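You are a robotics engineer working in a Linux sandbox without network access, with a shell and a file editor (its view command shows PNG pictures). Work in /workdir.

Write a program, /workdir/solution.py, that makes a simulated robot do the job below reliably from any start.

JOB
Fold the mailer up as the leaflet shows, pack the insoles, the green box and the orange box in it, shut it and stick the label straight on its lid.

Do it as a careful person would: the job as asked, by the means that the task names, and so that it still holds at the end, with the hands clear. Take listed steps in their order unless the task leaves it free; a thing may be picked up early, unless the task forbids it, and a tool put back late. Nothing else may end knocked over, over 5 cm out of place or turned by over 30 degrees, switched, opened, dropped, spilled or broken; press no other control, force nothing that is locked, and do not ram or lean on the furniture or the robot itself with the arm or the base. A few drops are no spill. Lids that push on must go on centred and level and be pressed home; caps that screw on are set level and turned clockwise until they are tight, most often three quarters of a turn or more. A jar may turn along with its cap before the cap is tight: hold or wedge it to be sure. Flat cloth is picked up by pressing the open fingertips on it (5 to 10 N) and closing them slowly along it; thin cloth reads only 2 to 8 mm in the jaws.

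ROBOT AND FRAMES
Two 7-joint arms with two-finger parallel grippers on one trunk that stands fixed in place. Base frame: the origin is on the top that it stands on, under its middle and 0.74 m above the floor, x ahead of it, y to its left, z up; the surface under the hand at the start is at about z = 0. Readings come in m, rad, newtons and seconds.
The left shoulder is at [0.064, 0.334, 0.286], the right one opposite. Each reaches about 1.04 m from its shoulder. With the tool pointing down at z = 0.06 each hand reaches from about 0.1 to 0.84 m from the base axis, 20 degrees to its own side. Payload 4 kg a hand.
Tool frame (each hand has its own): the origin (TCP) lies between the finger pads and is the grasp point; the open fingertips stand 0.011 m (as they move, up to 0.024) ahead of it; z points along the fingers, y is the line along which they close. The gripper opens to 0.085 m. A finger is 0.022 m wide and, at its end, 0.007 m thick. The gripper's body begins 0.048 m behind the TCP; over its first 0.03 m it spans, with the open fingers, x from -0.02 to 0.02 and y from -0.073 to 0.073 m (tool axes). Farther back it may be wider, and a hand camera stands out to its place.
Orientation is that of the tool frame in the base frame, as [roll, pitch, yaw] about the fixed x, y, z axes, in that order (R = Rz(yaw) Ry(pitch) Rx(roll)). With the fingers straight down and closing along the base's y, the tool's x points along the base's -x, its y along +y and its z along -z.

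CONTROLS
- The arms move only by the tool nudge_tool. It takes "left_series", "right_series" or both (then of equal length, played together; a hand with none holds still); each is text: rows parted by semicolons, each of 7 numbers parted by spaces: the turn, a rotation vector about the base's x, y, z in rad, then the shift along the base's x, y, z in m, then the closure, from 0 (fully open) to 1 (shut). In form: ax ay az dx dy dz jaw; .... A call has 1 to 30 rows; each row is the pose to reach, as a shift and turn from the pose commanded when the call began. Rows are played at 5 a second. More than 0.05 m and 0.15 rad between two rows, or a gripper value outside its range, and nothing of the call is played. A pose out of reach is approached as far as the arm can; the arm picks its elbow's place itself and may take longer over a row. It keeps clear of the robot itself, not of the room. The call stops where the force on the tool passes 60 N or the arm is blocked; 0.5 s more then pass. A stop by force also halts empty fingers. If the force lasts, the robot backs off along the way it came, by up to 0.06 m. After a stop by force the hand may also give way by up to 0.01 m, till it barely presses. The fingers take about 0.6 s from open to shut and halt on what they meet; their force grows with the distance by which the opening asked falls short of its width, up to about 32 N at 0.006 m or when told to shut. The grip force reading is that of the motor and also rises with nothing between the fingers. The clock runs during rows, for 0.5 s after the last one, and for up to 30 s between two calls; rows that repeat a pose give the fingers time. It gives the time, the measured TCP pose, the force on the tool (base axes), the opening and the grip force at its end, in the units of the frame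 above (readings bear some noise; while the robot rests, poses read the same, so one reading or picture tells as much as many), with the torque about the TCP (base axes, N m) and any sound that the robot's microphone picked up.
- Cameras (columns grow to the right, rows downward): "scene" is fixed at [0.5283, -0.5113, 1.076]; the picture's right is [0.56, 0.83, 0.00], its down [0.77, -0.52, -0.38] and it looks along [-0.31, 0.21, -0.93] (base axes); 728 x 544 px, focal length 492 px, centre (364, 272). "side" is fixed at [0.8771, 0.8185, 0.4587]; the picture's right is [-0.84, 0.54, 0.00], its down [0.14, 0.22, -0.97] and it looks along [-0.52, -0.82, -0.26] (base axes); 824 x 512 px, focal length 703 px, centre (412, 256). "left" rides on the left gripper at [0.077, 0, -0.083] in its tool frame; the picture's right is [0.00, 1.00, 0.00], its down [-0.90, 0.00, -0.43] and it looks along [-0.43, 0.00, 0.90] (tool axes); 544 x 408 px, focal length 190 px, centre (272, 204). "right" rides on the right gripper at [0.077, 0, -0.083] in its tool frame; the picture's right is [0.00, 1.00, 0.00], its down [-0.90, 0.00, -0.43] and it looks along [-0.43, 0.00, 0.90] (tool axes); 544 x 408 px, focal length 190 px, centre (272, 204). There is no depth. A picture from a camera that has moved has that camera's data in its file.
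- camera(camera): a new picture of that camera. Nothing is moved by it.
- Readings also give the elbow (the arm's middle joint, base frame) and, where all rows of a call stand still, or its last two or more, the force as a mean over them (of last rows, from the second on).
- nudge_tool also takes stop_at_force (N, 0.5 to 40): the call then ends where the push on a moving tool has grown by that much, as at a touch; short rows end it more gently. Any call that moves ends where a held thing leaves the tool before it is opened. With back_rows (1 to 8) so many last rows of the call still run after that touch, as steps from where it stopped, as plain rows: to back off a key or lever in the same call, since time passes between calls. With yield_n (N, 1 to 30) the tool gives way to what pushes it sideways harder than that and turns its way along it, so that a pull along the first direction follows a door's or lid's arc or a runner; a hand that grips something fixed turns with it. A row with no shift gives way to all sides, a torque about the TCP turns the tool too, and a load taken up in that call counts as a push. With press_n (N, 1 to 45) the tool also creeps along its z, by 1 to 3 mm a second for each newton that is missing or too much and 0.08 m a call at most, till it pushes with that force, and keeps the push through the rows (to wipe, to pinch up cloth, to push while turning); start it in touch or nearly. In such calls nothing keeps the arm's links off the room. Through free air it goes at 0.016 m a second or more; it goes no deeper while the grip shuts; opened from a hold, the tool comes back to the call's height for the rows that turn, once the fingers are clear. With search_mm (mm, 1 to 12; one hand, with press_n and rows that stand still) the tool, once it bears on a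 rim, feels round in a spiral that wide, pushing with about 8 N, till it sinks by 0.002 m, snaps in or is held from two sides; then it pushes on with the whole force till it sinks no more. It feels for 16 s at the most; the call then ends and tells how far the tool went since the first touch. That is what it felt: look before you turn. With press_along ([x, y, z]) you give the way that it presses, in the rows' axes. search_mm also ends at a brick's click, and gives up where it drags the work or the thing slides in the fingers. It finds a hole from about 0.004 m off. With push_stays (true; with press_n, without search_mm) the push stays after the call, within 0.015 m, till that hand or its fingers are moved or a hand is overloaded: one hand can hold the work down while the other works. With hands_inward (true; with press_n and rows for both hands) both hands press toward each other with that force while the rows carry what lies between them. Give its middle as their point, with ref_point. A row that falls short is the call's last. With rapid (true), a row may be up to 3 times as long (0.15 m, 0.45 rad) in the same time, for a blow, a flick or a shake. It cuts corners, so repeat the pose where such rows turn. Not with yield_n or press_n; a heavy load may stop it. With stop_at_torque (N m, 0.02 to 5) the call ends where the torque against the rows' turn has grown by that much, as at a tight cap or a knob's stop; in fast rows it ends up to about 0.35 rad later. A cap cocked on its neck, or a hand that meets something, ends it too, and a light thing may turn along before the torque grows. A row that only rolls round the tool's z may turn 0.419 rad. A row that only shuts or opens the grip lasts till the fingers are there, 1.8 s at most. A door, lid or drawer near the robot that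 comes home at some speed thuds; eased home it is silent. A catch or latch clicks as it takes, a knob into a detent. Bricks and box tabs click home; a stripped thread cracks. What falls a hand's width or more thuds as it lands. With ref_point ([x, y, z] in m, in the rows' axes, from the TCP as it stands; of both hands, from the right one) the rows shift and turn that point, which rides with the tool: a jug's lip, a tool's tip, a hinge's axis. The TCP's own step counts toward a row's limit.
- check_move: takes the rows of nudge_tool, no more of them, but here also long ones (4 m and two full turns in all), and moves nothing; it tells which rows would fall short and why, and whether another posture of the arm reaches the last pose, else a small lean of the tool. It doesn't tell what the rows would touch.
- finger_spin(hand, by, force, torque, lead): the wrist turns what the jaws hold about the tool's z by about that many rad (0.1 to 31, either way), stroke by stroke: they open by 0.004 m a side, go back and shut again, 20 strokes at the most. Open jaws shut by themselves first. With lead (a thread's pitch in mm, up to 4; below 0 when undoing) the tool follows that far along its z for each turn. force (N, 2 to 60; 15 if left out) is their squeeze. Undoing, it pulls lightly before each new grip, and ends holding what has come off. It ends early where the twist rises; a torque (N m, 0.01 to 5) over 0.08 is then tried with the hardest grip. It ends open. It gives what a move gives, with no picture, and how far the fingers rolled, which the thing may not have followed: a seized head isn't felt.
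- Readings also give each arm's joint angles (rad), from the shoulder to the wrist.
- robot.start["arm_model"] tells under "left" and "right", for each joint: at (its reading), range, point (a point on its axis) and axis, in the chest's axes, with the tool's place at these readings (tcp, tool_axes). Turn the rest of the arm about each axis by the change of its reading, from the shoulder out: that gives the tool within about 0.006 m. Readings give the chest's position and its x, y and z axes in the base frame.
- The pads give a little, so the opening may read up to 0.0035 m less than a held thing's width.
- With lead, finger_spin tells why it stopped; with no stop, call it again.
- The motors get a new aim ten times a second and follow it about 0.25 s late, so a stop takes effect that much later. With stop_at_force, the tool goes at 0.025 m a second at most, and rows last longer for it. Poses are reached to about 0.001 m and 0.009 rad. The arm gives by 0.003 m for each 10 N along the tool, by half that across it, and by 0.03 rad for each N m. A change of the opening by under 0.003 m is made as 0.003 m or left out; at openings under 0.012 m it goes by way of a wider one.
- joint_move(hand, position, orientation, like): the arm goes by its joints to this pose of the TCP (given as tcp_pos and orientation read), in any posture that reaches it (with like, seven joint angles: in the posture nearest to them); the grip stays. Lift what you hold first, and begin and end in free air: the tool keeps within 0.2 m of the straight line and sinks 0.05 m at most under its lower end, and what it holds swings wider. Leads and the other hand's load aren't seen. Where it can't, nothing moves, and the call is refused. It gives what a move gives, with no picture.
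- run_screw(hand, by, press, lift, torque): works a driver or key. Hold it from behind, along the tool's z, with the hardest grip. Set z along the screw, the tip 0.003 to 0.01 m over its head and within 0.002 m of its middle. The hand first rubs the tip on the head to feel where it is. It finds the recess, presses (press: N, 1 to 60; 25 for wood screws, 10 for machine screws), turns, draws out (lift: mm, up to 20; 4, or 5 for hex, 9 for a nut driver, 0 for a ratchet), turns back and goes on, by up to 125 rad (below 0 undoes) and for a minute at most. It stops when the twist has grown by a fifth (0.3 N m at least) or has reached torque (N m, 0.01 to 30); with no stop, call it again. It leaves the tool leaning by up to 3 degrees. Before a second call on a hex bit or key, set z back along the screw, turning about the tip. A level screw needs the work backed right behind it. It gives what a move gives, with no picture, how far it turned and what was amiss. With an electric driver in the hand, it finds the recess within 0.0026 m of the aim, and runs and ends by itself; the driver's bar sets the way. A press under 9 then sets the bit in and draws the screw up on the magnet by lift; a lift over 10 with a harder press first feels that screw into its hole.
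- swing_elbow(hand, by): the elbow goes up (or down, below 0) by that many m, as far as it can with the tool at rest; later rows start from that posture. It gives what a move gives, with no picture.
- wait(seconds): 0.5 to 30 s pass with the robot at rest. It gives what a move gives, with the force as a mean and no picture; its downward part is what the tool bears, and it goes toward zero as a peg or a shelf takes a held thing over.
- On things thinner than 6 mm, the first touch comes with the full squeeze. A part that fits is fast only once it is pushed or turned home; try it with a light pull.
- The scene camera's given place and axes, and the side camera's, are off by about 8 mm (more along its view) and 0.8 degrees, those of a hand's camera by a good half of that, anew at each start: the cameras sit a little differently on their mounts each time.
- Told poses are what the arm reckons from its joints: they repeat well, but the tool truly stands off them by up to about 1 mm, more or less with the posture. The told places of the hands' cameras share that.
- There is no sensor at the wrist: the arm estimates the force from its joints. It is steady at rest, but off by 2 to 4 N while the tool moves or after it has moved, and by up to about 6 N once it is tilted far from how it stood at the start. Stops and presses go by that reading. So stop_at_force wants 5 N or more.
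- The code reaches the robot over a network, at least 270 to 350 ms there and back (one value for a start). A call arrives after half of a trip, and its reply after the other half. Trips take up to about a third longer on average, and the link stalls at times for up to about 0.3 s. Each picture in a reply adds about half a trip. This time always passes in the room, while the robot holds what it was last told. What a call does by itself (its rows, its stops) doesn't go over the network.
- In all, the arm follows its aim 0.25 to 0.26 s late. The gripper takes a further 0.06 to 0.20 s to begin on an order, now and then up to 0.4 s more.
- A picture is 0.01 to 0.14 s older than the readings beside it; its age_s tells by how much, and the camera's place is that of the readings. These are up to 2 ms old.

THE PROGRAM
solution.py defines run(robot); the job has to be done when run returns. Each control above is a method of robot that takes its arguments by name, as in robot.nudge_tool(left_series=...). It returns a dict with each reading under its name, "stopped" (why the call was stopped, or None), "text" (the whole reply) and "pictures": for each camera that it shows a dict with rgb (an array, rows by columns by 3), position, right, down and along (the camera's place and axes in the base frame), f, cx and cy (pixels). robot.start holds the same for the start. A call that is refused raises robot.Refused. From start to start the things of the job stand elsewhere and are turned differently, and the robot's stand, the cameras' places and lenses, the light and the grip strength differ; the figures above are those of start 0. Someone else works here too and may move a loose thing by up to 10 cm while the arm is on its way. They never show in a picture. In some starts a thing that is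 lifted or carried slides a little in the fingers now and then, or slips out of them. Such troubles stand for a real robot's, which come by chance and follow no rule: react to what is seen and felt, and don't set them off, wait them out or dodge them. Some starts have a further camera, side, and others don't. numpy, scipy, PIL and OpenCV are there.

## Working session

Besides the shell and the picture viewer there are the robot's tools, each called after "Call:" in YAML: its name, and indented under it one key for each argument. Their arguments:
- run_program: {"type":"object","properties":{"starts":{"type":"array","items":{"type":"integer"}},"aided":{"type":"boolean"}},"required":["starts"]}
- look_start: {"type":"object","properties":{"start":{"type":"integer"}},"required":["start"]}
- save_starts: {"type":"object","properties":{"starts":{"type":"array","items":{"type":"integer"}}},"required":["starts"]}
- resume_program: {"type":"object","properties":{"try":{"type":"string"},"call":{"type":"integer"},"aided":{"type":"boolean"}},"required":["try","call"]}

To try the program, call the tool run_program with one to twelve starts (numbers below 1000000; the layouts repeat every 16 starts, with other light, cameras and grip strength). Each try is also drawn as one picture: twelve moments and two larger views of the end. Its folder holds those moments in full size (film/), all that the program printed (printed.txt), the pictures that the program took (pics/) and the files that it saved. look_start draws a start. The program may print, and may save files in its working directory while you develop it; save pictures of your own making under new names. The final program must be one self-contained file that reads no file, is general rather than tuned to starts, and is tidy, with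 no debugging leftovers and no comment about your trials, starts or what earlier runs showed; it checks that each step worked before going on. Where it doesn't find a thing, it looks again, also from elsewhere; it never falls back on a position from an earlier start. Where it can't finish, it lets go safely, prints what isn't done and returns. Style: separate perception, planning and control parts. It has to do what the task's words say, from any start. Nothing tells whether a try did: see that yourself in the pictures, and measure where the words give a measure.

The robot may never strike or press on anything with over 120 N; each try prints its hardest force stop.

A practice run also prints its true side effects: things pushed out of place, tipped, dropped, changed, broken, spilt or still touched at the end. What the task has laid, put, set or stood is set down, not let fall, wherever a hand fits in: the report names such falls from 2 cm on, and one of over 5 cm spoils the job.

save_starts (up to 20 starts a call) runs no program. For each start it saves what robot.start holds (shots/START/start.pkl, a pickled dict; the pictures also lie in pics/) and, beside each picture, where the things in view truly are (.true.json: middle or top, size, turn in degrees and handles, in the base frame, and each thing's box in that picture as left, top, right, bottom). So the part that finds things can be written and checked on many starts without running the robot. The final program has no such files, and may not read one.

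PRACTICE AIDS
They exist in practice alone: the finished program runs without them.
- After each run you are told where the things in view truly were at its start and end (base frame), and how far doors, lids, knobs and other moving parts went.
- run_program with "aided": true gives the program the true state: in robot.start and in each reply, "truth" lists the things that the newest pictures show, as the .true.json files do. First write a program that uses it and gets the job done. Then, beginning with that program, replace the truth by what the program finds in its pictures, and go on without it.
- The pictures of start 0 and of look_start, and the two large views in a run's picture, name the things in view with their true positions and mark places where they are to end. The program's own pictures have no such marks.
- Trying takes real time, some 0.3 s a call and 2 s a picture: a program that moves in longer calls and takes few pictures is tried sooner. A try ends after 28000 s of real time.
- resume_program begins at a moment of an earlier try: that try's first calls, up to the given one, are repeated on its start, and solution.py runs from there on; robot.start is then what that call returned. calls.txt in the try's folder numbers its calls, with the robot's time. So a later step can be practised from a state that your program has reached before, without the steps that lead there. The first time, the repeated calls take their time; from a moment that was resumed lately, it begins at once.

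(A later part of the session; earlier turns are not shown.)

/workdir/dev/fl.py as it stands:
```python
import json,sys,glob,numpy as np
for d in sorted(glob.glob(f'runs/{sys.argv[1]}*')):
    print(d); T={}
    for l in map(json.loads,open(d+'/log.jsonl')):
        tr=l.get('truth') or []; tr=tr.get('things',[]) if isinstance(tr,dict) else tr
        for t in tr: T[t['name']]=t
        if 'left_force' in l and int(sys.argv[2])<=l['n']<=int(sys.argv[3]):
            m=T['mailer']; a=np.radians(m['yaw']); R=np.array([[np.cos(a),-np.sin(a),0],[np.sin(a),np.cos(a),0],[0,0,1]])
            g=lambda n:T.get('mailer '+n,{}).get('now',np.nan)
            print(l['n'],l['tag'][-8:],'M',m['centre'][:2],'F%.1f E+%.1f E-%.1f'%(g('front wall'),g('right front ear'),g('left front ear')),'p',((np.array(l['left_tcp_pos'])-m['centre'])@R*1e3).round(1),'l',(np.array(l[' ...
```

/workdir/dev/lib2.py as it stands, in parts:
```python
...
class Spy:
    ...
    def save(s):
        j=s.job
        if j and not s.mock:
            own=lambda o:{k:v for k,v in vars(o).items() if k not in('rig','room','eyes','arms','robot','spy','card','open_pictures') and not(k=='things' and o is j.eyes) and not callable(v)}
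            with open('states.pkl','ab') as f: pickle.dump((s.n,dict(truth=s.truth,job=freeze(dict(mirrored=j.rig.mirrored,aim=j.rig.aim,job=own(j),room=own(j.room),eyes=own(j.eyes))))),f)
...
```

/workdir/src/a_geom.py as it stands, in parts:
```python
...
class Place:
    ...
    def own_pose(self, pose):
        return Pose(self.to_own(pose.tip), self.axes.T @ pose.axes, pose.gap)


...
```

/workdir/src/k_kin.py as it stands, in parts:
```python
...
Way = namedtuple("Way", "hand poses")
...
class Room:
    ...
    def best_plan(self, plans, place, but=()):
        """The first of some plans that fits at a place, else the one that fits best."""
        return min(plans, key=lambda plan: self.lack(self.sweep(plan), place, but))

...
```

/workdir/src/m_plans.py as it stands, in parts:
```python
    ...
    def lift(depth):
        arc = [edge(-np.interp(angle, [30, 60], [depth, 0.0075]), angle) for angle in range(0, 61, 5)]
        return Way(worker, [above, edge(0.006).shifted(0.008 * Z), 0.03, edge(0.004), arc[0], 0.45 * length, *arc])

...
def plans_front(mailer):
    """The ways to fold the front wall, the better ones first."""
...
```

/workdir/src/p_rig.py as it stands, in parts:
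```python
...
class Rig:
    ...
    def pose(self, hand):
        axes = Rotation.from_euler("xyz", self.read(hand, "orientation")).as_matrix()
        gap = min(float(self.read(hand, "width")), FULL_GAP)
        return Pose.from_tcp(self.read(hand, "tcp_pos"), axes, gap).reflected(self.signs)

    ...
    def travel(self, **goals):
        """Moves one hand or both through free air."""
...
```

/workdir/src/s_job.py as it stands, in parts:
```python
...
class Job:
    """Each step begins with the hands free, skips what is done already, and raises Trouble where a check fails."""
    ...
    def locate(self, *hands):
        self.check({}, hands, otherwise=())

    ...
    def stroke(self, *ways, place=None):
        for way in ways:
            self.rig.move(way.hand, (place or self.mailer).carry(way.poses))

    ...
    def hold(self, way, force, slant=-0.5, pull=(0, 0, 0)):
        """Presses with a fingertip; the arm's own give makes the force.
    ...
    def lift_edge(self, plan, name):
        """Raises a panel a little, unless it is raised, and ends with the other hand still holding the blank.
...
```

```bash
cd /workdir && cp solution.py good_096.py && rm -rf src_bak10 && cp -r src src_bak10 && ls runs/096_start470008 runs/096_start470008/film && python3 -c "
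from PIL import Image
print(Image.open('runs/096_start470008/film.png').size)"; for s in 450008 460008 470008; do echo == $s; head -80 runs/096_start$s/calls.txt | cut -c1-110 | tail -62 | awk '{print $1,$2,$3,$4,$5}' | tr '\n' '|' | cut -c1-1500; echo; done
```

```text
runs/096_start470008:
calls.txt
film
film.png
pics
printed.txt
solution.py

runs/096_start470008/film:
00_0s.png
01_39s.png
02_106s.png
03_148s.png
04_189s.png
05_276s.png
06_403s.png
07_515s.png
08_653s.png
09_814s.png
10_1006s.png
11_1199s.png
(1280, 1000)
== 450008
19 86.6 s camera |20 87.0 s camera |21 89.1 s nudge_tool |22 90.3 s nudge_tool |23 90.6 s camera |24 95.7 s nudge_tool |25 96.9 s nudge_tool |26 98.3 s nudge_tool |27 100.7 s nudge_tool |28 101.0 s camera |29 101.5 s camera |30 112.3 s nudge_tool |31 113.3 s nudge_tool |32 113.6 s camera |33 123.1 s nudge_tool |34 124.3 s nudge_tool |35 128.8 s nudge_tool |36 135.7 s wait |37 138.0 s nudge_tool |38 139.4 s nudge_tool |39 141.0 s nudge_tool |40 141.3 s camera |41 141.8 s camera |42 144.5 s nudge_tool |43 153.7 s joint_move |44 161.8 s joint_move |45 163.0 s nudge_tool |46 163.3 s camera |47 163.8 s camera |48 180.6 s nudge_tool |49 181.6 s nudge_tool |50 218.4 s nudge_tool |51 222.4 s nudge_tool |52 224.2 s nudge_tool |53 224.5 s camera |54 225.0 s camera |55 226.6 s nudge_tool |56 227.6 s joint_move |57 237.4 s joint_move |58 238.6 s nudge_tool |59 238.8 s camera |60 239.3 s camera |61 242.6 s nudge_tool |62 243.7 s nudge_tool |63 264.1 s nudge_tool |64 270.9 s nudge_tool |65 272.7 s nudge_tool |66 273.0 s camera |67 273.5 s camera |68 280.4 s joint_move |69 283.6 s nudge_tool |70 283.9 s camera |71 284.4 s camera |72 286.6 s nudge_tool |73 286.9 s camera |74 292.0 s nudge_tool |75 293.2 s nudge_tool |76 294.6 s nudge_tool |77 297.8 s nudge_tool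 |78 298.1 s camera |79 298.6 s camera |80 301.4 s nudge_tool |

== 460008
19 86.4 s camera |20 86.9 s camera |21 89.0 s nudge_tool |22 90.0 s nudge_tool |23 90.3 s camera |24 95.4 s nudge_tool |25 96.6 s nudge_tool |26 98.0 s nudge_tool |27 100.5 s nudge_tool |28 100.8 s camera |29 101.2 s camera |30 104.0 s nudge_tool |31 105.0 s nudge_tool |32 105.3 s camera |33 110.5 s nudge_tool |34 111.7 s nudge_tool |35 113.1 s nudge_tool |36 115.5 s nudge_tool |37 115.8 s camera |38 116.2 s camera |39 119.0 s nudge_tool |40 120.0 s nudge_tool |41 120.2 s camera |42 125.6 s nudge_tool |43 126.8 s nudge_tool |44 128.2 s nudge_tool |45 130.6 s nudge_tool |46 130.9 s camera |47 131.3 s camera |48 134.0 s nudge_tool |49 135.0 s nudge_tool |50 135.3 s camera |51 143.8 s nudge_tool |52 145.0 s nudge_tool |53 146.4 s nudge_tool |54 148.8 s nudge_tool |55 149.1 s camera |56 149.5 s camera |57 152.5 s nudge_tool |58 153.5 s nudge_tool |59 157.9 s nudge_tool |60 164.7 s wait |61 167.1 s nudge_tool |62 168.4 s nudge_tool |63 170.1 s nudge_tool |64 170.3 s camera |65 170.8 s camera |66 173.5 s nudge_tool |67 182.5 s joint_move |68 190.6 s joint_move |69 191.8 s nudge_tool |70 192.1 s camera |71 192.5 s camera |72 208.1 s nudge_tool |73 209.2 s nudge_tool |74 246.0 s nudge_tool |75 250.0 s nudge_tool |76 251.8 s nudge_tool |77 252.1 s camera |78 252.7 s camera |79 254.5 s nudge_tool |80 255.5 s joint_move |

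== 470008
19 88.0 s camera |20 88.5 s camera |21 99.5 s nudge_tool |22 100.5 s nudge_tool |23 101.0 s camera |24 106.2 s nudge_tool |25 107.5 s nudge_tool |26 109.0 s nudge_tool |27 111.6 s nudge_tool |28 111.9 s camera |29 112.4 s camera |30 115.1 s nudge_tool |31 116.2 s nudge_tool |32 116.6 s camera |33 122.0 s nudge_tool |34 123.3 s nudge_tool |35 124.8 s nudge_tool |36 127.5 s nudge_tool |37 127.9 s camera |38 128.4 s camera |39 139.8 s nudge_tool |40 140.8 s nudge_tool |41 141.2 s camera |42 146.6 s nudge_tool |43 147.9 s nudge_tool |44 149.4 s nudge_tool |45 151.8 s nudge_tool |46 152.3 s camera |47 152.9 s camera |48 155.7 s nudge_tool |49 156.8 s nudge_tool |50 157.1 s camera |51 162.4 s nudge_tool |52 163.7 s nudge_tool |53 165.3 s nudge_tool |54 167.8 s nudge_tool |55 168.2 s camera |56 168.7 s camera |57 178.7 s nudge_tool |58 179.9 s nudge_tool |59 180.3 s camera |60 185.8 s nudge_tool |61 187.1 s nudge_tool |62 188.6 s nudge_tool |63 190.3 s nudge_tool |64 192.4 s nudge_tool |65 194.0 s nudge_tool |66 195.7 s nudge_tool |67 197.8 s nudge_tool |68 199.7 s nudge_tool |69 206.2 s joint_move |70 207.7 s nudge_tool |71 216.8 s joint_move |72 218.5 s nudge_tool |73 218.9 s camera |74 219.6 s camera |75 256.7 s joint_move |76 263.9 s nudge_tool |77 264.2 s camera |78 264.8 s camera |79 275.6 s nudge_tool |80 276.7 s nudge_tool |
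```

```bash
cd /workdir && python3 -c "
from PIL import Image, ImageDraw
import glob
ds=sorted(glob.glob('runs/096_*'))
im=Image.open(ds[0]+'/film.png'); W,H=im.size
out=Image.new('RGB',(3*640,4*260),'white')
for i,d in enumerate(ds):
    c=Image.open(d+'/film.png').crop((0,H-480,W,H)).resize((640,240))
    out.paste(c,((i%3)*640,(i//3)*260+20)); ImageDraw.Draw(out).text(((i%3)*640+4,(i//3)*260+4),d,fill='black')
out.save('v/ends096.png')"; python3 dev/fl.py 096 19 110 2>&1 | cut -c1-170 | head -90
```

```text
runs/096_start450008
Traceback (most recent call last):
  File "/workdir/dev/fl.py", line 4, in <module>
    for l in map(json.loads,open(d+'/log.jsonl')):
                            ~~~~^^^^^^^^^^^^^^^^
FileNotFoundError: [Errno 2] No such file or directory: 'runs/096_start450008/log.jsonl'
```

View /workdir/runs/096_start470008/film.png

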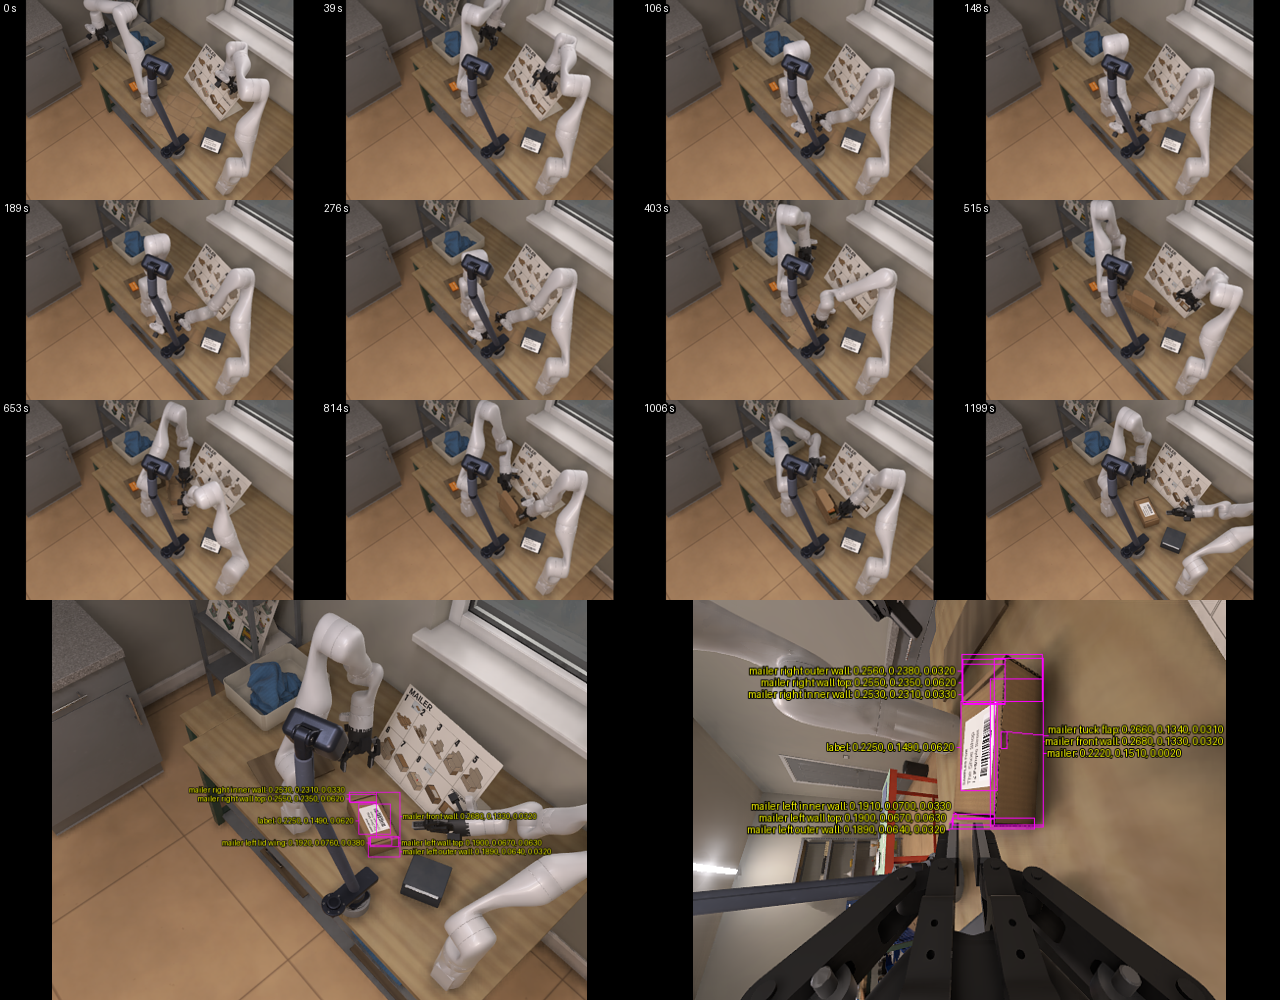

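View /workdir/v/ends096.png

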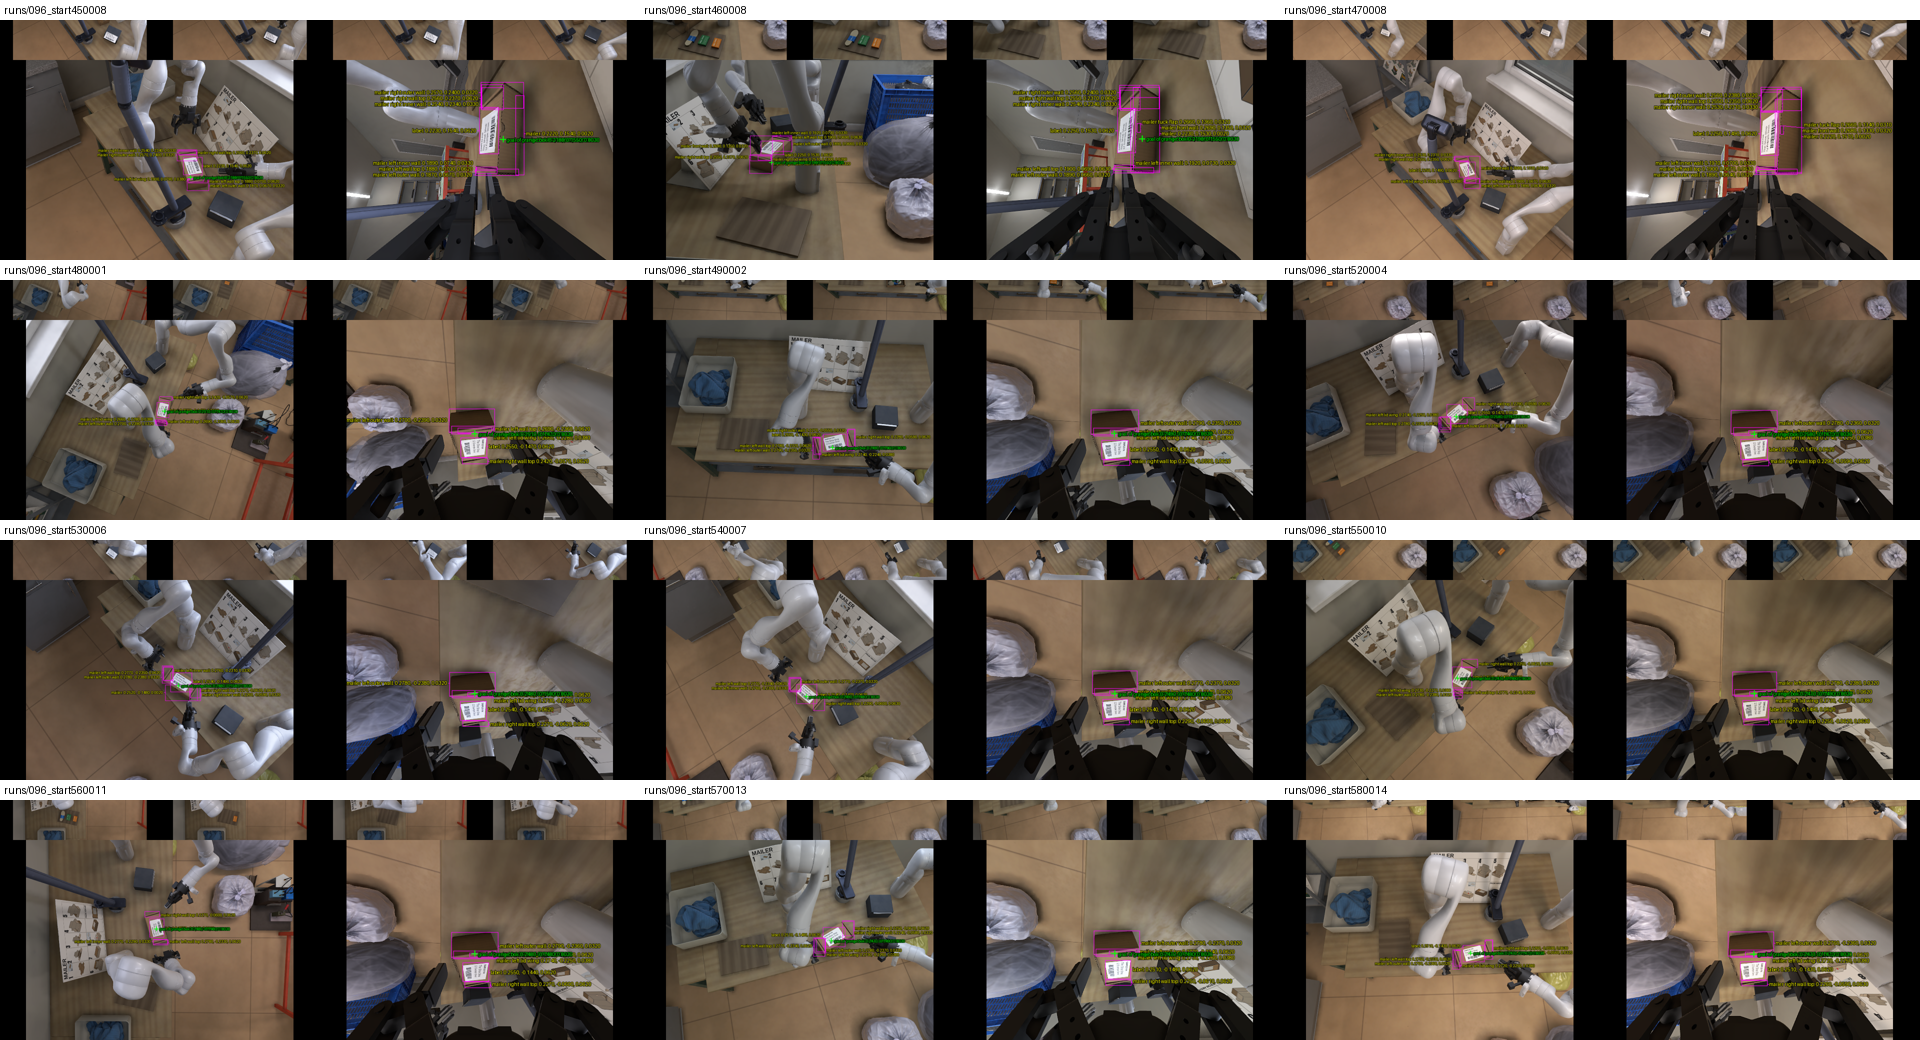

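```bash
cd /workdir; sed -n '/^def plan_front/,/^def plan_drag/p' src/m_plans.py; sed -n '/^def leading_corner/,/^def plan_lift/p' src/m_plans.py | head -60; for r in 089 091 093 094; do python3 dev/fl.py $r 17 45 2>/dev/null | grep -E "runs|lift |:hold" | cut -c1-150; done
```

```text
def plan_front(side, x, lean, holder_lean, slant):
    """Folds the front wall up. The fingers lean to lift its edge, and slant to press it down."""
    plan = plan_lift(side, mm(-side * x, -49, 0), -Y, 0.060, leaning(0, -lean),
                     at(-side * (x - 2), 28, 3, leaning(-side * (35 + 0.6 * holder_lean), -holder_lean)))
    worker, x = HAND_AT[side], side * (47 - x)
    low, high = leaning(0, -20), leaning(side * 5, -slant)

    def wall(angle, radius):
        return pushing(mm(x, -49, 1.5), -Y, radius / 1000, angle, high)

    plan.bend = Way(worker, [0.2, at(x, -135, 45, low), at(x, -130, 8, low), 0.08, at(x, -110, 10, low),
                             at(x, -95, 22, low), wall(60, 45), wall(90, 45), wall(115, 50), wall(128, 54),
                             wall(135, 54), 0.05, wall(135, 54).shifted(mm(0, 2, -19))])
    plan.relax = Way(worker, [wall(120, 50), wall(90, 50), wall(70, 50), 0.2, at(x + side * 35, -130, 100, high)])
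    return plan


def survey_stations(hands):
    """Pairs of poses to look at the bench from: one hand over its middle, the other over its own side."""
    middle = 1 if abs(hands["left"].tip[1]) < abs(hands["right"].tip[1]) else -1
    return [{HAND_AT[-side]: at(x, -side * (480 + y), 300, leaning(20, 0, X), 85),
             HAND_AT[side]: at(x, -side * (20 + y), 300, leaning(20, 0, X), 85)}
            for side, x, y in ((middle, 330, 0), (middle, 370, 90), (-middle, 330, 0))]


def plans_aside(side):
    """Where a hand may wait, clear of the mailer and with it in view."""
    return [SimpleNamespace(waits=Way(HAND_AT[side], [at(side * 210, y, z, leaning(side * 20, lean), 85)]))
            for y, z, lean in ((-80, 150, -15), (-40, 200, -8))]


def plan_drag(camera, x=40):
def leading_corner(axes, direction):
    """From the middle of the shut fingertips to their edge that leads in a direction."""
    pull = direction @ axes[:, :2]
    return axes[:, :2] @ (np.where(abs(pull) > 0.02, np.sign(pull), 0) * PAD)


def pushing(hinge, out, radius, angle, axes):
    """Shut fingertips behind a panel that rises from the bench, touching it at a radius from its crease."""
    ahead, along = swung(out, Z, angle + 90), np.cross(out, Z)
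    corner = leading_corner(axes, ahead)
    return Pose(hinge + radius * swung(out, Z, angle) - ahead * CARD / 2 - corner + along * (along @ corner), axes)


def sweeping(hinge, out, inward, radius, angle, axes):
    """Shut fingers beside a flap that swings from out toward inward, at a radius from its crease."""
    ahead = swung(out, inward, angle + 90)
    standoff = CARD / 2 + leading_corner(axes, ahead) @ ahead
    return Pose(hinge + radius * swung(out, inward, angle) - ahead * standoff, axes)


def plan_lift(side, hinge, out, length, axes, press):
runs/089_start950014
runs/091_start240008
21 old:hold M [0.103, 0.165] F0.0 E+0.0 E--0.0 p [  22.6 -130.9   52.4] l [ 0. -0.  0.] r [-2. -1. 23.] 
22 old:hold M [0.103, 0.165] F0.0 E+0.0 E--0.0 p [  22.6 -130.9   52.4] l [ 0. -0.  0.] r [-1. -3. 29.] 
24 dge:lift M [0.105, 0.166] F53.0 E+0.1 E-0.0 p [ 22.2 -96.7  71. ] l [ -6. -14.  10.] r [-1. -1. 31.] [ 1.88  0.35 -0.01  2.51  0.27  0.36  0.73]
29 old:hold M [0.105, 0.166] F88.4 E+-20.5 E--21.4 p [ -62.3 -147.2  115.4] l [-0. -2. -1.] r [-2.  0.  0.] 
runs/091_start260008
21 old:hold M [0.103, 0.165] F0.0 E+0.0 E--0.0 p [  22.5 -130.6   53. ] l [-0. -0.  1.] r [ 0. -1. 20.] 
22 old:hold M [0.103, 0.165] F0.0 E+0.0 E--0.0 p [  22.5 -130.6   53. ] l [-0. -0.  1.] r [ 1. -2. 31.] 
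24 dge:lift M [0.105, 0.165] F53.2 E+0.0 E-0.0 p [ 21.4 -97.8  71.1] l [ -4. -15.  12.] r [ 1. -0. 31.] [ 1.87  0.35 -0.04  2.5   0.3   0.36  0.7 ]
29 old:hold M [0.104, 0.165] F88.4 E+-20.7 E--20.7 p [ -62.9 -147.   114.8] l [1. 2. 1.] r [-1. -0. -0.] 
runs/091_start270008
21 old:hold M [0.103, 0.165] F0.0 E+0.0 E--0.0 p [  22.4 -128.7   52.5] l [ 1. -3.  0.] r [ 2. -3. 20.] 
22 old:hold M [0.103, 0.165] F0.0 E+0.0 E--0.0 p [  22.4 -128.7   52.5] l [ 1. -2.  0.] r [ 3. -4. 30.] 
24 dge:lift M [0.105, 0.165] F53.7 E+0.0 E-0.0 p [ 22.2 -97.6  71.5] l [ -6. -15.  13.] r [ 3. -3. 29.] [ 1.89  0.34 -0.01  2.51  0.27  0.36  0.73]
29 old:hold M [0.104, 0.165] F86.8 E+-13.8 E--15.0 p [ -62.  -147.9  115.5] l [ 1.  0. -0.] r [ 1. -2. -0.] 
runs/091_start280008
21 old:hold M [0.103, 0.165] F0.0 E+0.0 E--0.0 p [  20.9 -130.5   52. ] l [-0. -2. -2.] r [-1. -3. 17.] 
22 old:hold M [0.103, 0.165] F0.0 E+0.0 E--0.0 p [  20.9 -130.5   52. ] l [-0. -2. -2.] r [-0. -5. 33.] 
24 dge:lift M [0.104, 0.165] F54.7 E+0.0 E-0.0 p [ 21.4 -95.7  71.9] l [ -5. -15.  12.] r [ 1. -3. 33.] [ 1.89  0.34 -0.01  2.5   0.27  0.37  0.73]
29 old:hold M [0.104, 0.165] F88.3 E+-20.3 E--20.3 p [ -63.4 -147.3  115.7] l [-2.  0. -1.] r [-2.  0.  0.] 
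runs/093_start320008
21 old:hold M [0.103, 0.165] F0.0 E+0.0 E--0.0 p [  21.8 -130.2   52.8] l [-0.  0.  1.] r [ 1. -2. 19.] 
22 old:hold M [0.103, 0.165] F0.0 E+0.0 E--0.0 p [  21.8 -130.2   52.8] l [-0.  0.  1.] r [ 2. -3. 34.] 
runs/093_start340008
21 old:hold M [0.103, 0.165] F0.0 E+0.0 E--0.0 p [  21.3 -129.1   52.4] l [ 1.  0. -0.] r [ 1. -5. 20.] 
22 old:hold M [0.103, 0.165] F0.0 E+0.0 E--0.0 p [  21.3 -129.1   52.4] l [ 1.  0. -0.] r [ 2. -5. 30.] 
45 old:hold M [0.104, 0.165] F0.0 E+0.0 E-0.0 p [  22.5 -105.9   94. ] l [-0.  3. -2.] r [-0. -2. -1.] 
runs/094_start320008
21 old:hold M [0.103, 0.165] F0.0 E+0.0 E--0.0 p [  22.8 -130.    52.2] l [ 1.  1. -0.] r [ 1.  3. 17.] 
22 old:hold M [0.103, 0.165] F0.0 E+0.0 E--0.0 p [  22.8 -130.    52.2] l [ 1.  1. -0.] r [ 2.  4. 34.] 
24 dge:lift M [0.104, 0.165] F54.9 E+0.0 E-0.0 p [ 21.6 -96.1  72. ] l [ -4. -15.  15.] r [ 2.  5. 34.] [ 1.87  0.34 -0.04  2.51  0.3   0.37  0.7 ]
29 old:hold M [0.102, 0.165] F91.4 E+-33.0 E--33.0 p [ -62.1 -144.5  115.6] l [ 0. -0. -1.] r [ 0.  1. -1.] 
runs/094_start340008
21 old:hold M [0.103, 0.165] F0.0 E+0.0 E--0.0 p [  21.1 -129.8   52.2] l [ 1.  2. -1.] r [ 2. -2. 21.] 
22 old:hold M [0.103, 0.165] F0.0 E+0.0 E--0.0 p [  21.1 -129.8   52.2] l [ 1.  2. -1.] r [ 2. -1. 30.] 
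24 dge:lift M [0.104, 0.165] F5.3 E+0.0 E-0.0 p [ 21.9 -91.5  68.2] l [ 0.  2. -1.] r [ 2. -0. 30.] [ 1.89  0.36 -0.    2.51  0.31  0.36  0.69]
26 old:hold M [0.102, 0.165] F5.3 E+0.0 E-0.0 p [  20.8 -104.5   94.5] l [ 0. -0. -1.] r [-0. -2. -0.] 
30 old:hold M [0.102, 0.165] F5.3 E+0.0 E-0.0 p [  20.3 -131.4   52.2] l [ 1.  1. -1.] r [ 1. -1. 18.] 
31 old:hold M [0.102, 0.165] F5.3 E+0.0 E--0.0 p [  20.3 -131.4   52.2] l [ 1.  1. -1.] r [ 1. -1. 34.] 
```

```bash
cd /workdir && for d in runs/09[026]_*; do w=$(grep -n -m1 wait $d/calls.txt | cut -d: -f2 | awk '{print $1}'); echo -n "$(basename $d | sed 's/start//'):$w  "; done; echo; cat dev/fl.py; cat dev/b.py | head -60
```

```text
090_120014:18  090_130012:18  090_140000:18  090_150001:18  090_160002:18  090_170003:18  090_180004:18  090_190005:18  090_220006:18  090_230007:18  090_240008:27  090_250009:26  092_290008:27  092_320008:  092_330008:27  092_340008:  092_350010:18  092_360011:29  092_370013:18  092_380015:18  092_390001:18  092_420007:18  092_430012:18  092_440009:18  096_450008:36  096_460008:60  096_470008:82  096_480001:18  096_490002:18  096_520004:18  096_530006:18  096_540007:18  096_550010:18  096_560011:17  096_570013:18  096_580014:18  
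import json,sys,glob,numpy as np
for d in sorted(glob.glob(f'runs/{sys.argv[1]}*')):
    print(d); T={}
    for l in map(json.loads,open(d+'/log.jsonl')):
        tr=l.get('truth') or []; tr=tr.get('things',[]) if isinstance(tr,dict) else tr
        for t in tr: T[t['name']]=t
        if 'left_force' in l and int(sys.argv[2])<=l['n']<=int(sys.argv[3]):
            m=T['mailer']; a=np.radians(m['yaw']); R=np.array([[np.cos(a),-np.sin(a),0],[np.sin(a),np.cos(a),0],[0,0,1]])
            g=lambda n:T.get('mailer '+n,{}).get('now',np.nan)
            print(l['n'],l['tag'][-8:],'M',m['centre'][:2],'F%.1f E+%.1f E-%.1f'%(g('front wall'),g('right front ear'),g('left front ear')),'p',((np.array(l['left_tcp_pos'])-m['centre'])@R*1e3).round(1),'l',(np.array(l['left_force'])@R).round(0),'r',(np.array(l['right_force'])@R).round(0),np.round(l['left_joint angles'],2) if l['n']%4==0 else '')
import json,sys,glob,pickle,subprocess,os
os.chdir('/workdir'); out=''.join(open(f).read() for f in sorted(glob.glob('src/[a-y]_*.py')))+open('dev/model.py').read()
res='RESUME_N=0; RESUME=None\n'; tail=''; st='0'
for a in sys.argv[1:]:
    if a[0]=='@':
        r,n=a[1:].split(':'); d=glob.glob(f'runs/{r}*' if '_' not in r else f'runs/{r}')[0]; S={}; st=str(int(d.split('start')[1])%16)
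        with open(d+'/states.pkl','rb') as f:
            try:
                while 1: k,v=pickle.load(f); S[k]=v
            except EOFError: pass
        res=f'RESUME_N={n}; RESUME={pickle.dumps(S[int(n)])!r}\n'
        L=[l for l in map(json.loads,open(d+'/log.jsonl')) if l['n']<=int(n) and 'left_width' in l][-1]
        res+='RESUME_J=%r\n'%{h:L[h+'_joint angles'] for h in('left','right')}
    elif '=' in a: tail+=a+'\n'
    elif a.isdigit(): st=a
    else: tail+=open(f'dev/{a}.py').read()
open('solution.py','w').write(out+res+open('dev/lib2.py').read()+tail)
os.system(f'python3 dev/mock.py {st} 2>&1 | tail -40 | cut -c1-200; date')
```

```bash
cd /workdir && sed -n '/^class Way/,/^def /p' src/*.py | head -20; sed -n '/    def move(/,/    def lower/p' src/p_rig.py | head -90; cat > dev/t6.py <<'E'
def probe(self):
    plan = self.room.best_plan(plans_front(self.mailer), self.mailer)
    self.travel(plan.worker_comes, plan.holder_comes)
    self.locate()
    self.hold(plan.hold, 32, pull=0.25 * plan.out)
    self.locate(plan.lift.hand)
    P=plan.lift.poses; h=plan.lift.hand
    print('mailer', self.mailer.origin, np.degrees(self.mailer.yaw), P[0].axes.round(2))
    for part in (P[:4], [0.03,P[4]], [P[5],*P[6:8]], [P[5],*P[8:9]], [P[5],*P[9:11]], [P[5],*P[11:13]], [P[5],*P[13:15]], [P[5],*P[15:17]], [P[5],*P[17:]]):
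        self.stroke(Way(h, part))
        print('aim tcp', (part[-1].tcp*1e3).round(1), 'tip', (part[-1].tip*1e3).round(1), 'is', (self.mailer.own_pose(self.rig.pose(h)).tip*1e3).round(1))
Job.probe=probe
E
grep -n "DO" dev/lib2.py | head; python3 dev/b.py real t6 @094_start340008:18 'DO="job.probe()"'
```

```text
    def move(self, hand, poses, speed=0.1):
        """Moves a hand straight from pose to pose."""
        stopped = self.play({hand: rows_along(self.aim[hand], poses, speed)})
        if stopped:
            raise Trouble(stopped)

    def travel(self, **goals):
        """Moves one hand or both through free air."""
        stopped = self.play({hand: [row for start, end in zip([self.aim[hand], *poses], poses)
                                    for row in self.arms[hand].free_way(start, end)]
                             for hand, poses in goals.items()})
        for hand in goals:
            self.settle(hand)
        if stopped:
            raise Trouble(stopped)

    def lower(self, hand, pose):
Traceback (most recent call last):
  File "/workdir/dev/mock.py", line 93, in <module>
    with contextlib.redirect_stdout(io.StringIO()): G['run'](m)
                                                    ~~~~~~~~^^^
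  File "/workdir/solution.py", line 2440, in run
    if DO: exec(DO)
           ~~~~^^^^
  File "<string>", line 1, in <module>
NameError: name 'job' is not defined. Did you mean: 'Job'?
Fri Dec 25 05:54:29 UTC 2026
```

```bash
cd /workdir && sed -n '/^def run/,$p' dev/lib2.py
```

```text
(no output)
```

```bash
cd /workdir && sed -n 2420,2450p solution.py
```

```text
    s=Spy(robot); s.start.setdefault('pictures',{}); su=Job.set_up; s.errs=[]; s.sups=[]
    def set_up(j,rig):
        su(j,rig); vars(j).pop('views',0)
        rt=j.room.route; es=j.room.eased; used=[]
        def route(plan,a,b):
            used.clear(); R=rt(plan,a,b)
            if used:
                C=np.vstack([np.linspace(c,np.roll(c,1,0),30).reshape(-1,3) for c in panel_corners(plan.shapes[0]).values()]); f=lambda p:'%.0f,%.0f,%.0f'%(*p.origin[:2]*1e3,deg(p.yaw))
                def gaps(R):
                    K=np.array([(*p.origin[:2],p.yaw) for p in R]); K[:,2]=np.unwrap(K[:,2]); D={k:min(B.distance(Place(*q).to_base(C)).min() for q in spaced(K,.002)) for k,B in j.room.things.items()}
                    return ' '.join('%s%.0f'%(k[0],d*1e3) for k,d in D.items() if d<.012)
                print('  ROUTE',f(a),f(b),len(R),'ends',gaps([a,a]),'/',gaps([b,b]),'straight',gaps([a,b]),'eased',gaps(R))
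            return R
        j.room.route=route; j.room.eased=lambda *a:used.append(1) or es(*a)
        if s.mock: j.eyes=MockEyes(s)
        else: watch(s,j)
    Job.set_up=set_up; j=Job(s)
    if s.mock: find_bench_front=lambda v,M:0.305 if M.origin[0]<0.16 else 0.36; sys.stdout=sys.stderr
    s.attach(j)
    if RESUME and not s.mock: j.eyes.calibrate=lambda *a:True
    if DO: exec(DO)
    for k,(name,step) in list(enumerate(j.steps()))[FROM:TO+1]:
        if not j.attempt(name,step): print('GAVE UP'); break
        print(f'{k}:{s.n}',end=' ')
    if j.rig.mirrored: print({str(k):'%.0f,%.0f,%.0f'%(*p.origin[:2]*1e3,deg(p.yaw)) for k,p in [*j.places.items(),*[('leaflet',b.place) for k,b in j.room.things.items() if k=='leaflet']]}.values())
    s.save(); print(s.brief())
    if not s.mock: print('minsup %.2f'%min(s.sups,default=0),'maxerr',abs(np.array(s.errs)).max(0).round(1) if s.errs else '')
def probe(self):
    plan = self.room.best_plan(plans_front(self.mailer), self.mailer)
    self.travel(plan.worker_comes, plan.holder_comes)
    self.locate()
```

```bash
cd /workdir && python3 dev/b.py real t6 @094_start340008:18 'DO="j.probe()"' FROM=5 TO=0
```

```text
mailer [ 0.1035 -0.166   0.    ] -105.05756120012104 [[-0.   -1.   -0.  ]
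 [-0.99  0.    0.12]
 [-0.12  0.   -0.99]]
aim tcp [ -22.  -126.8   24.2] tip [ -22.  -123.9    0.3] is [ -22.  -123.9    0.3]
JOINT left probe j 4 0.02 j6 0.17
aim tcp [ -22.  -115.3   24.2] tip [ -22.  -112.4    0.3] is [ -22.  -112.4    0.3]
JOINT left probe j 4 0.02 j6 0.17
aim tcp [ -22.  -115.1   28.8] tip [ -22.  -112.2    4.9] is [ -22.  -112.2    4.9]
aim tcp [ -22.  -114.5   33.3] tip [ -22.  -111.6    9.5] is [ -22.  -111.6    9.5]
aim tcp [ -22.  -112.2   42.1] tip [ -22.  -109.3   18.3] is [ -22.  -109.2   18.3]
aim tcp [ -22.  -108.3   50.4] tip [ -22.  -105.4   26.6] is [ -22.  -105.4   26.6]
aim tcp [ -22.  -103.1   57.9] tip [ -22.  -100.1   34.1] is [ -22.  -100.1   34.1]
aim tcp [-22.  -96.6  64.4] tip [-22.  -93.7  40.6] is [-22.  -93.7  40.6]
JOINT left probe j 4 0.01 j6 0.34
CLOSE probe 0.011 0.011
aim tcp [-22.  -89.1  69.6] tip [-22.  -86.2  45.8] is [-22.  -86.2  45.8]
dict_values(['245,-177,78', '277,-180,86', '291,-310,127', '291,-310,127', '255,-120,103', '255,-120,102', '279,-183,88', '255,-160,109', '252,-158,107', '242,-254,90', '219,-156,113', '386,-174,-80']
[32] t16 M(103,165,-75) 
mock ok, t 16
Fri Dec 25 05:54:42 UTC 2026
```

Call:
resume_program:
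  try: "094_start340008"
  call: 18
  aided: true

```text
start 340008: the program ran to its end; ended at 108 s after 15 calls; force stops 0; side effects: order box is still touched; picture: runs/097_start340008/film.png
truly, at the start (base frame, m): mailer middle [0.103, 0.165, 0.002], turned -75.0 degrees; insoles middle [0.259, 0.51, 0.017], turned -102.0 degrees; mailer inside top [0.107, 0.166, 0.003], turned -75.0 degrees; green box middle [0.18, 0.527, 0.017], turned -102.0 degrees; orange box middle [0.097, 0.544, 0.017], turned -102.0 degrees; label middle [0.152, -0.126, 0.075], turned -65.0 degrees; mailer leaflet middle [0.481, 0.157, 0.133], turned -100.0 degrees; mailer right lid wing middle [0.282, 0.106, 0.002], turned to 0.0 degrees (shut 90.0, open 0.0); label feeder middle [0.197, -0.105, 0.038], turned -65.0 degrees; mailer right back ear middle [0.207, 0.078, 0.002], turned to 0.0 degrees (shut 90.0, open 0.0); mailer tuck flap middle [0.327, 0.226, 0.002], turned to -0.0 degrees (shut 90.0, open 0.0); mailer right inner wall middle [0.153, -0.019, 0.002], turned to -0.0 degrees (shut 90.0, open 0.0); mailer lid middle [0.255, 0.206, 0.002], turned to -0.0 degrees (shut 90.0, open 0.0); mailer right wall top middle [0.144, 0.013, 0.002], turned to -0.0 degrees (shut 90.0, open 0.0); mailer right outer wall middle [0.135, 0.045, 0.002], turned to -0.0 degrees (shut 90.0, open 0.0); work t-shirt middle [0.352, 0.832, 0.048], its own corners (two of the hem, then the upper outer ends) [[0.361, 0.738, 0.008], [0.333, 0.842, 0.006], [0.481, 0.751, 0.016], [0.293, 0.763, 0.005]], the middle of its top edge [0.385, 0.942, 0.008], 12% lying open
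truly, at the end (base frame, m): mailer middle [0.104, 0.165, 0.002], turned -74.0 degrees; insoles middle [0.259, 0.51, 0.017], turned -102.0 degrees; mailer inside top [0.108, 0.167, 0.003], turned -74.0 degrees; green box middle [0.18, 0.527, 0.017], turned -102.0 degrees; orange box middle [0.097, 0.544, 0.017], turned -102.0 degrees; label middle [0.152, -0.126, 0.075], turned -65.0 degrees; mailer front wall middle [0.029, 0.145, 0.011], turned to 18.4 degrees (shut 90.0, open 0.0); mailer back wall middle [0.181, 0.187, 0.002], turned to 0.0 degrees (shut 90.0, open 0.0); mailer right back ear middle [0.209, 0.079, 0.002], turned to 0.1 degrees (shut 90.0, open 0.0); mailer right outer wall middle [0.138, 0.046, 0.002], turned to 0.0 degrees (shut 90.0, open 0.0); mailer right front ear middle [0.06, 0.038, 0.011], turned to 0.0 degrees (shut 90.0, open 0.0); mailer right wall top middle [0.147, 0.013, 0.002], turned to -0.0 degrees (shut 90.0, open 0.0); mailer lid middle [0.256, 0.208, 0.002], turned to -0.0 degrees (shut 90.0, open 0.0); mailer left front ear middle [0.001, 0.252, 0.011], turned to -0.0 degrees (shut 90.0, open 0.0); mailer right lid wing middle [0.284, 0.107, 0.002], turned to -0.0 degrees (shut 90.0, open 0.0); mailer left back ear middle [0.149, 0.294, 0.002], turned to 0.0 degrees (shut 90.0, open 0.0)
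truly, parts that move: mailer right lid wing turns from 90 (shut) to 0 (open) degrees: 0 at the start, 0 to 0 on the way, -0 at the end; mailer right back ear turns from 90 (shut) to 0 (open) degrees: 0 at the start, 0 to 0.1 on the way, 0.1 at the end; mailer tuck flap turns from 90 (shut) to 0 (open) degrees: -0 at the start, -0 to -0 on the way, -0 at the end; mailer right inner wall turns from 90 (shut) to 0 (open) degrees: -0 at the start, -0 to -0 on the way, -0 at the end; mailer lid turns from 90 (shut) to 0 (open) degrees: -0 at the start, -0 to -0 on the way, -0 at the end; mailer right wall top turns from 90 (shut) to 0 (open) degrees: -0 at the start, -0 to -0 on the way, -0 at the end; mailer right outer wall turns from 90 (shut) to 0 (open) degrees: -0 at the start, -0 to -0 on the way, 0 at the end; mailer front wall turns from 90 (shut) to 0 (open) degrees: 0 at the start, 0 to 45.2 on the way, 18.4 at the end
mailer [ 0.1023 -0.1656  0.    ] -105.11494697642914 [[-0.   -1.   -0.  ]
 [-0.99  0.    0.12]
 [-0.12  0.   -0.99]]
aim tcp [ -22.  -126.8   24.2] tip [ -22.  -123.9    0.3] is [ -22.8 -124.9    1.5]
aim tcp [ -22.  -115.3   24.2] tip [ -22.  -112.4    0.3] is [ -22.7 -119.3    1.6]
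aim tcp [ -22.  -115.1   28.8] tip [ -22.  -112.2    4.9] is [ -23.  -118.8    5.5]
aim tcp [ -22.  -114.5   33.3] tip [ -22.  -111.6    9.5] is [ -23.  -118.2   10.2]
aim tcp [ -22.  -112.2   42.1] tip [ -22.  -109.3   18.3] is [ -23.4 -115.8   18.4]
aim tcp [ -22.  -108.3   50.4] tip [ -22.  -105.4   26.6] is [ -23.5 -111.6   27.9]
aim tcp [ -22.  -103.1   57.9] tip [ -22.  -100.1   34.1] is [ -23.5 -106.5   36.5]
aim tcp [-22.  -96.6  64.4] tip [-22.  -93.7  40.6] is [-23.5 -99.5  43.8]
aim tcp [-22.  -89.1  69.6] tip [-22.  -86.2  45.8] is [-22.4 -86.5  46.2]
dict_values(['245,-177,78', '277,-180,86', '291,-310,127', '291,-310,127', '255,-120,103', '255,-120,102', '279,-183,88', '255,-160,109', '252,-158,107', '242,-254,90', '219,-156,113', '386,-174,-80'])
[33] t108 M(104,165,-74) F18
minsup 0.51 maxerr [0.3 0.6 0. ]
```

```bash
cd /workdir; python3 dev/fl.py 097 19 40 | cut -c1-200
```

```text
runs/097_start340008
19 er_comes M [0.103, 0.165] F0.0 E+-0.0 E--0.0 p [  21.3 -130.3   51.9] l [ 1.  2. -1.] r [-1. -2.  2.] 
22 old:hold M [0.103, 0.166] F0.0 E+0.0 E--0.0 p [  22.1 -130.4   52.3] l [ 2.  1. -1.] r [-1. -2. 19.] 
23 old:hold M [0.103, 0.166] F0.0 E+0.0 E--0.0 p [  22.1 -130.4   52.3] l [ 2.  1. -1.] r [ 2. -0. 34.] 
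25 probe M [0.103, 0.166] F0.0 E+0.0 E--0.0 p [  23.  -128.5   23.3] l [1. 0. 3.] r [ 2. -0. 34.] 
26 probe M [0.103, 0.165] F0.2 E+0.0 E--0.0 p [  22.  -122.4   23.5] l [ -3. -12.   1.] r [ 2.  0. 33.] 
27 probe M [0.104, 0.165] F4.2 E+0.0 E--0.0 p [  21.9 -122.7   27.4] l [ -2. -13.   1.] r [ 2.  0. 34.] 
28 probe M [0.104, 0.165] F8.4 E+0.0 E--0.0 p [  21.9 -122.2   32.1] l [ -1. -12.  -0.] r [ 2.  0. 34.] [2.03 0.51 0.06 2.51 0.32 0.2  0.58]
29 probe M [0.104, 0.165] F16.6 E+0.0 E--0.0 p [  20.3 -120.1   40.3] l [ -2. -13.  -0.] r [ 2.  1. 33.] 
30 probe M [0.104, 0.165] F26.3 E+0.0 E--0.0 p [  20.4 -116.    49.8] l [ -2. -12.   2.] r [ 2.  1. 33.] 
31 probe M [0.104, 0.165] F35.7 E+0.0 E--0.0 p [  20.4 -110.9   58.4] l [ -2. -11.   4.] r [ 2.  1. 33.] 
32 probe M [0.104, 0.165] F45.2 E+0.0 E--0.0 p [  20.5 -104.    65.7] l [ -3. -12.   7.] r [ 2.  1. 33.] [ 1.92  0.37 -0.01  2.51  0.3   0.34  0.66]
33 probe M [0.104, 0.165] F18.4 E+0.0 E--0.0 p [ 19.8 -91.3  68. ] l [ 2.  2. -2.] r [ 2.  1. 33.] 
```

```bash
cd /workdir && cat > dev/t7.py <<'E'
_pl=plan_lift
def plan_lift(*a):
    p=_pl(*a)
    for k in ('lift','firm_lift'):
        w=getattr(p,k); P=w.poses
        setattr(p,k,Way(w.hand,[*P[:4],P[3],P[3],P[4],P[4],*P[5:]]))
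    return p
def probe(self):
    self.lift_edge(self.room.best_plan(plans_front(self.mailer), self.mailer),'front')
Job.probe=probe
E
sed -n '/^def rows_along/,/^class /p' src/*.py | head -30; python3 dev/b.py real t7 @094_start340008:18 'DO="j.probe()"' FROM=5 TO=0 TRIES=2 | tail -3
```

```text
def rows_along(start, poses, speed):
    """One pose a row, from a start through the given poses."""
    rows = []
    for goal in poses:
        if not isinstance(goal, Pose):
            speed = goal
            continue
        length = max(norm(goal.tcp - start.tcp), norm(goal.tip - start.tip))
        count = max(length / (speed * ROW_TIME), norm(turn_between(start.axes, goal.axes)) / ROW_TURN)
        count = max(1, int(np.ceil(count - 1e-6)))
        rows += [start.toward(goal, (k + 1) / count) for k in range(count)]
        start = goal
    return rows


class Arm:
[25] t11 M(103,165,-75) 
mock ok, t 11
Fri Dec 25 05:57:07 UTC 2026
```

Call:
resume_program:
  try: "094_start340008"
  call: 18
  aided: true

```text
start 340008: the program crashed; ended at 124 s after 18 calls; force stops 0; side effects: none; picture: runs/098_start340008/film.png
truly, at the start (base frame, m): mailer middle [0.103, 0.165, 0.002], turned -75.0 degrees; insoles middle [0.259, 0.51, 0.017], turned -102.0 degrees; mailer inside top [0.107, 0.166, 0.003], turned -75.0 degrees; green box middle [0.18, 0.527, 0.017], turned -102.0 degrees; orange box middle [0.097, 0.544, 0.017], turned -102.0 degrees; label middle [0.152, -0.126, 0.075], turned -65.0 degrees; mailer leaflet middle [0.481, 0.157, 0.133], turned -100.0 degrees; mailer right lid wing middle [0.282, 0.106, 0.002], turned to 0.0 degrees (shut 90.0, open 0.0); label feeder middle [0.197, -0.105, 0.038], turned -65.0 degrees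; mailer right back ear middle [0.207, 0.078, 0.002], turned to 0.0 degrees (shut 90.0, open 0.0); mailer tuck flap middle [0.327, 0.226, 0.002], turned to -0.0 degrees (shut 90.0, open 0.0); mailer right inner wall middle [0.153, -0.019, 0.002], turned to -0.0 degrees (shut 90.0, open 0.0); mailer lid middle [0.255, 0.206, 0.002], turned to -0.0 degrees (shut 90.0, open 0.0); mailer right wall top middle [0.144, 0.013, 0.002], turned to -0.0 degrees (shut 90.0, open 0.0); mailer right outer wall middle [0.135, 0.045, 0.002], turned to -0.0 degrees (shut 90.0, open 0.0); work t-shirt middle [0.352, 0.832, 0.048], its own corners (two of the hem, then the upper outer ends) [[0.361, 0.738, 0.008], [0.333, 0.842, 0.006], [0.481, 0.751, 0.016], [0.293, 0.763, 0.005]], the middle of its top edge [0.385, 0.942, 0.008], 12% lying open
truly, at the end (base frame, m): mailer middle [0.102, 0.165, 0.002], turned -74.0 degrees; insoles middle [0.259, 0.51, 0.017], turned -102.0 degrees; mailer inside top [0.106, 0.166, 0.003], turned -74.0 degrees; green box middle [0.18, 0.527, 0.017], turned -102.0 degrees; orange box middle [0.097, 0.544, 0.017], turned -102.0 degrees; label middle [0.152, -0.126, 0.075], turned -65.0 degrees; mailer back wall middle [0.179, 0.186, 0.002], turned to 0.0 degrees (shut 90.0, open 0.0); mailer front wall middle [0.029, 0.144, 0.016], turned to 27.8 degrees (shut 90.0, open 0.0); mailer right outer wall middle [0.136, 0.045, 0.002], turned to 0.0 degrees (shut 90.0, open 0.0); mailer right back ear middle [0.207, 0.079, 0.002], turned to 0.1 degrees (shut 90.0, open 0.0); mailer right front ear middle [0.06, 0.037, 0.015], turned to -0.6 degrees (shut 90.0, open 0.0); mailer right wall top middle [0.145, 0.013, 0.002], turned to 0.0 degrees (shut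 90.0, open 0.0); mailer lid middle [0.253, 0.207, 0.002], turned to 0.0 degrees (shut 90.0, open 0.0); mailer right lid wing middle [0.282, 0.107, 0.002], turned to 0.0 degrees (shut 90.0, open 0.0); mailer left back ear middle [0.147, 0.293, 0.002], turned to 0.0 degrees (shut 90.0, open 0.0); mailer left front ear middle [0.0, 0.251, 0.015], turned to -0.0 degrees (shut 90.0, open 0.0)
truly, parts that move: mailer right lid wing turns from 90 (shut) to 0 (open) degrees: 0 at the start, 0 to 0 on the way, 0 at the end; mailer right back ear turns from 90 (shut) to 0 (open) degrees: 0 at the start, 0 to 0.1 on the way, 0.1 at the end; mailer tuck flap turns from 90 (shut) to 0 (open) degrees: -0 at the start, -0 to -0 on the way, -0 at the end; mailer right inner wall turns from 90 (shut) to 0 (open) degrees: -0 at the start, -0 to -0 on the way, -0 at the end; mailer lid turns from 90 (shut) to 0 (open) degrees: -0 at the start, -0 to -0 on the way, 0 at the end; mailer right wall top turns from 90 (shut) to 0 (open) degrees: -0 at the start, -0 to -0 on the way, 0 at the end; mailer right outer wall turns from 90 (shut) to 0 (open) degrees: -0 at the start, -0 to 0.1 on the way, 0 at the end; mailer front wall turns from 90 (shut) to 0 (open) degrees: 0 at the start, 0 to 61.2 on the way, 27.8 at the end
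  LOOK 33 hold:hold 0.45:17 0.45:17 err 1.6,0.2,-0.1
Traceback (most recent call last):
  File "solution.py", line 2440, in run
    if DO: exec(DO)
           ~~~~^^^^
  File "<string>", line 1, in <module>
  File "solution.py", line 2455, in probe
    self.lift_edge(self.room.best_plan(plans_front(self.mailer), self.mailer),'front')
    ~~~~~~~~~~~~~~^^^^^^^^^^^^^^^^^^^^^^^^^^^^^^^^^^^^^^^^^^^^^^^^^^^^^^^^^^^^^^^^^^^^
  File "solution.py", line 1908, in lift_edge
    raise Trouble("the card's edge did not come up")
<run_path>.Trouble: the card's edge did not come up
```

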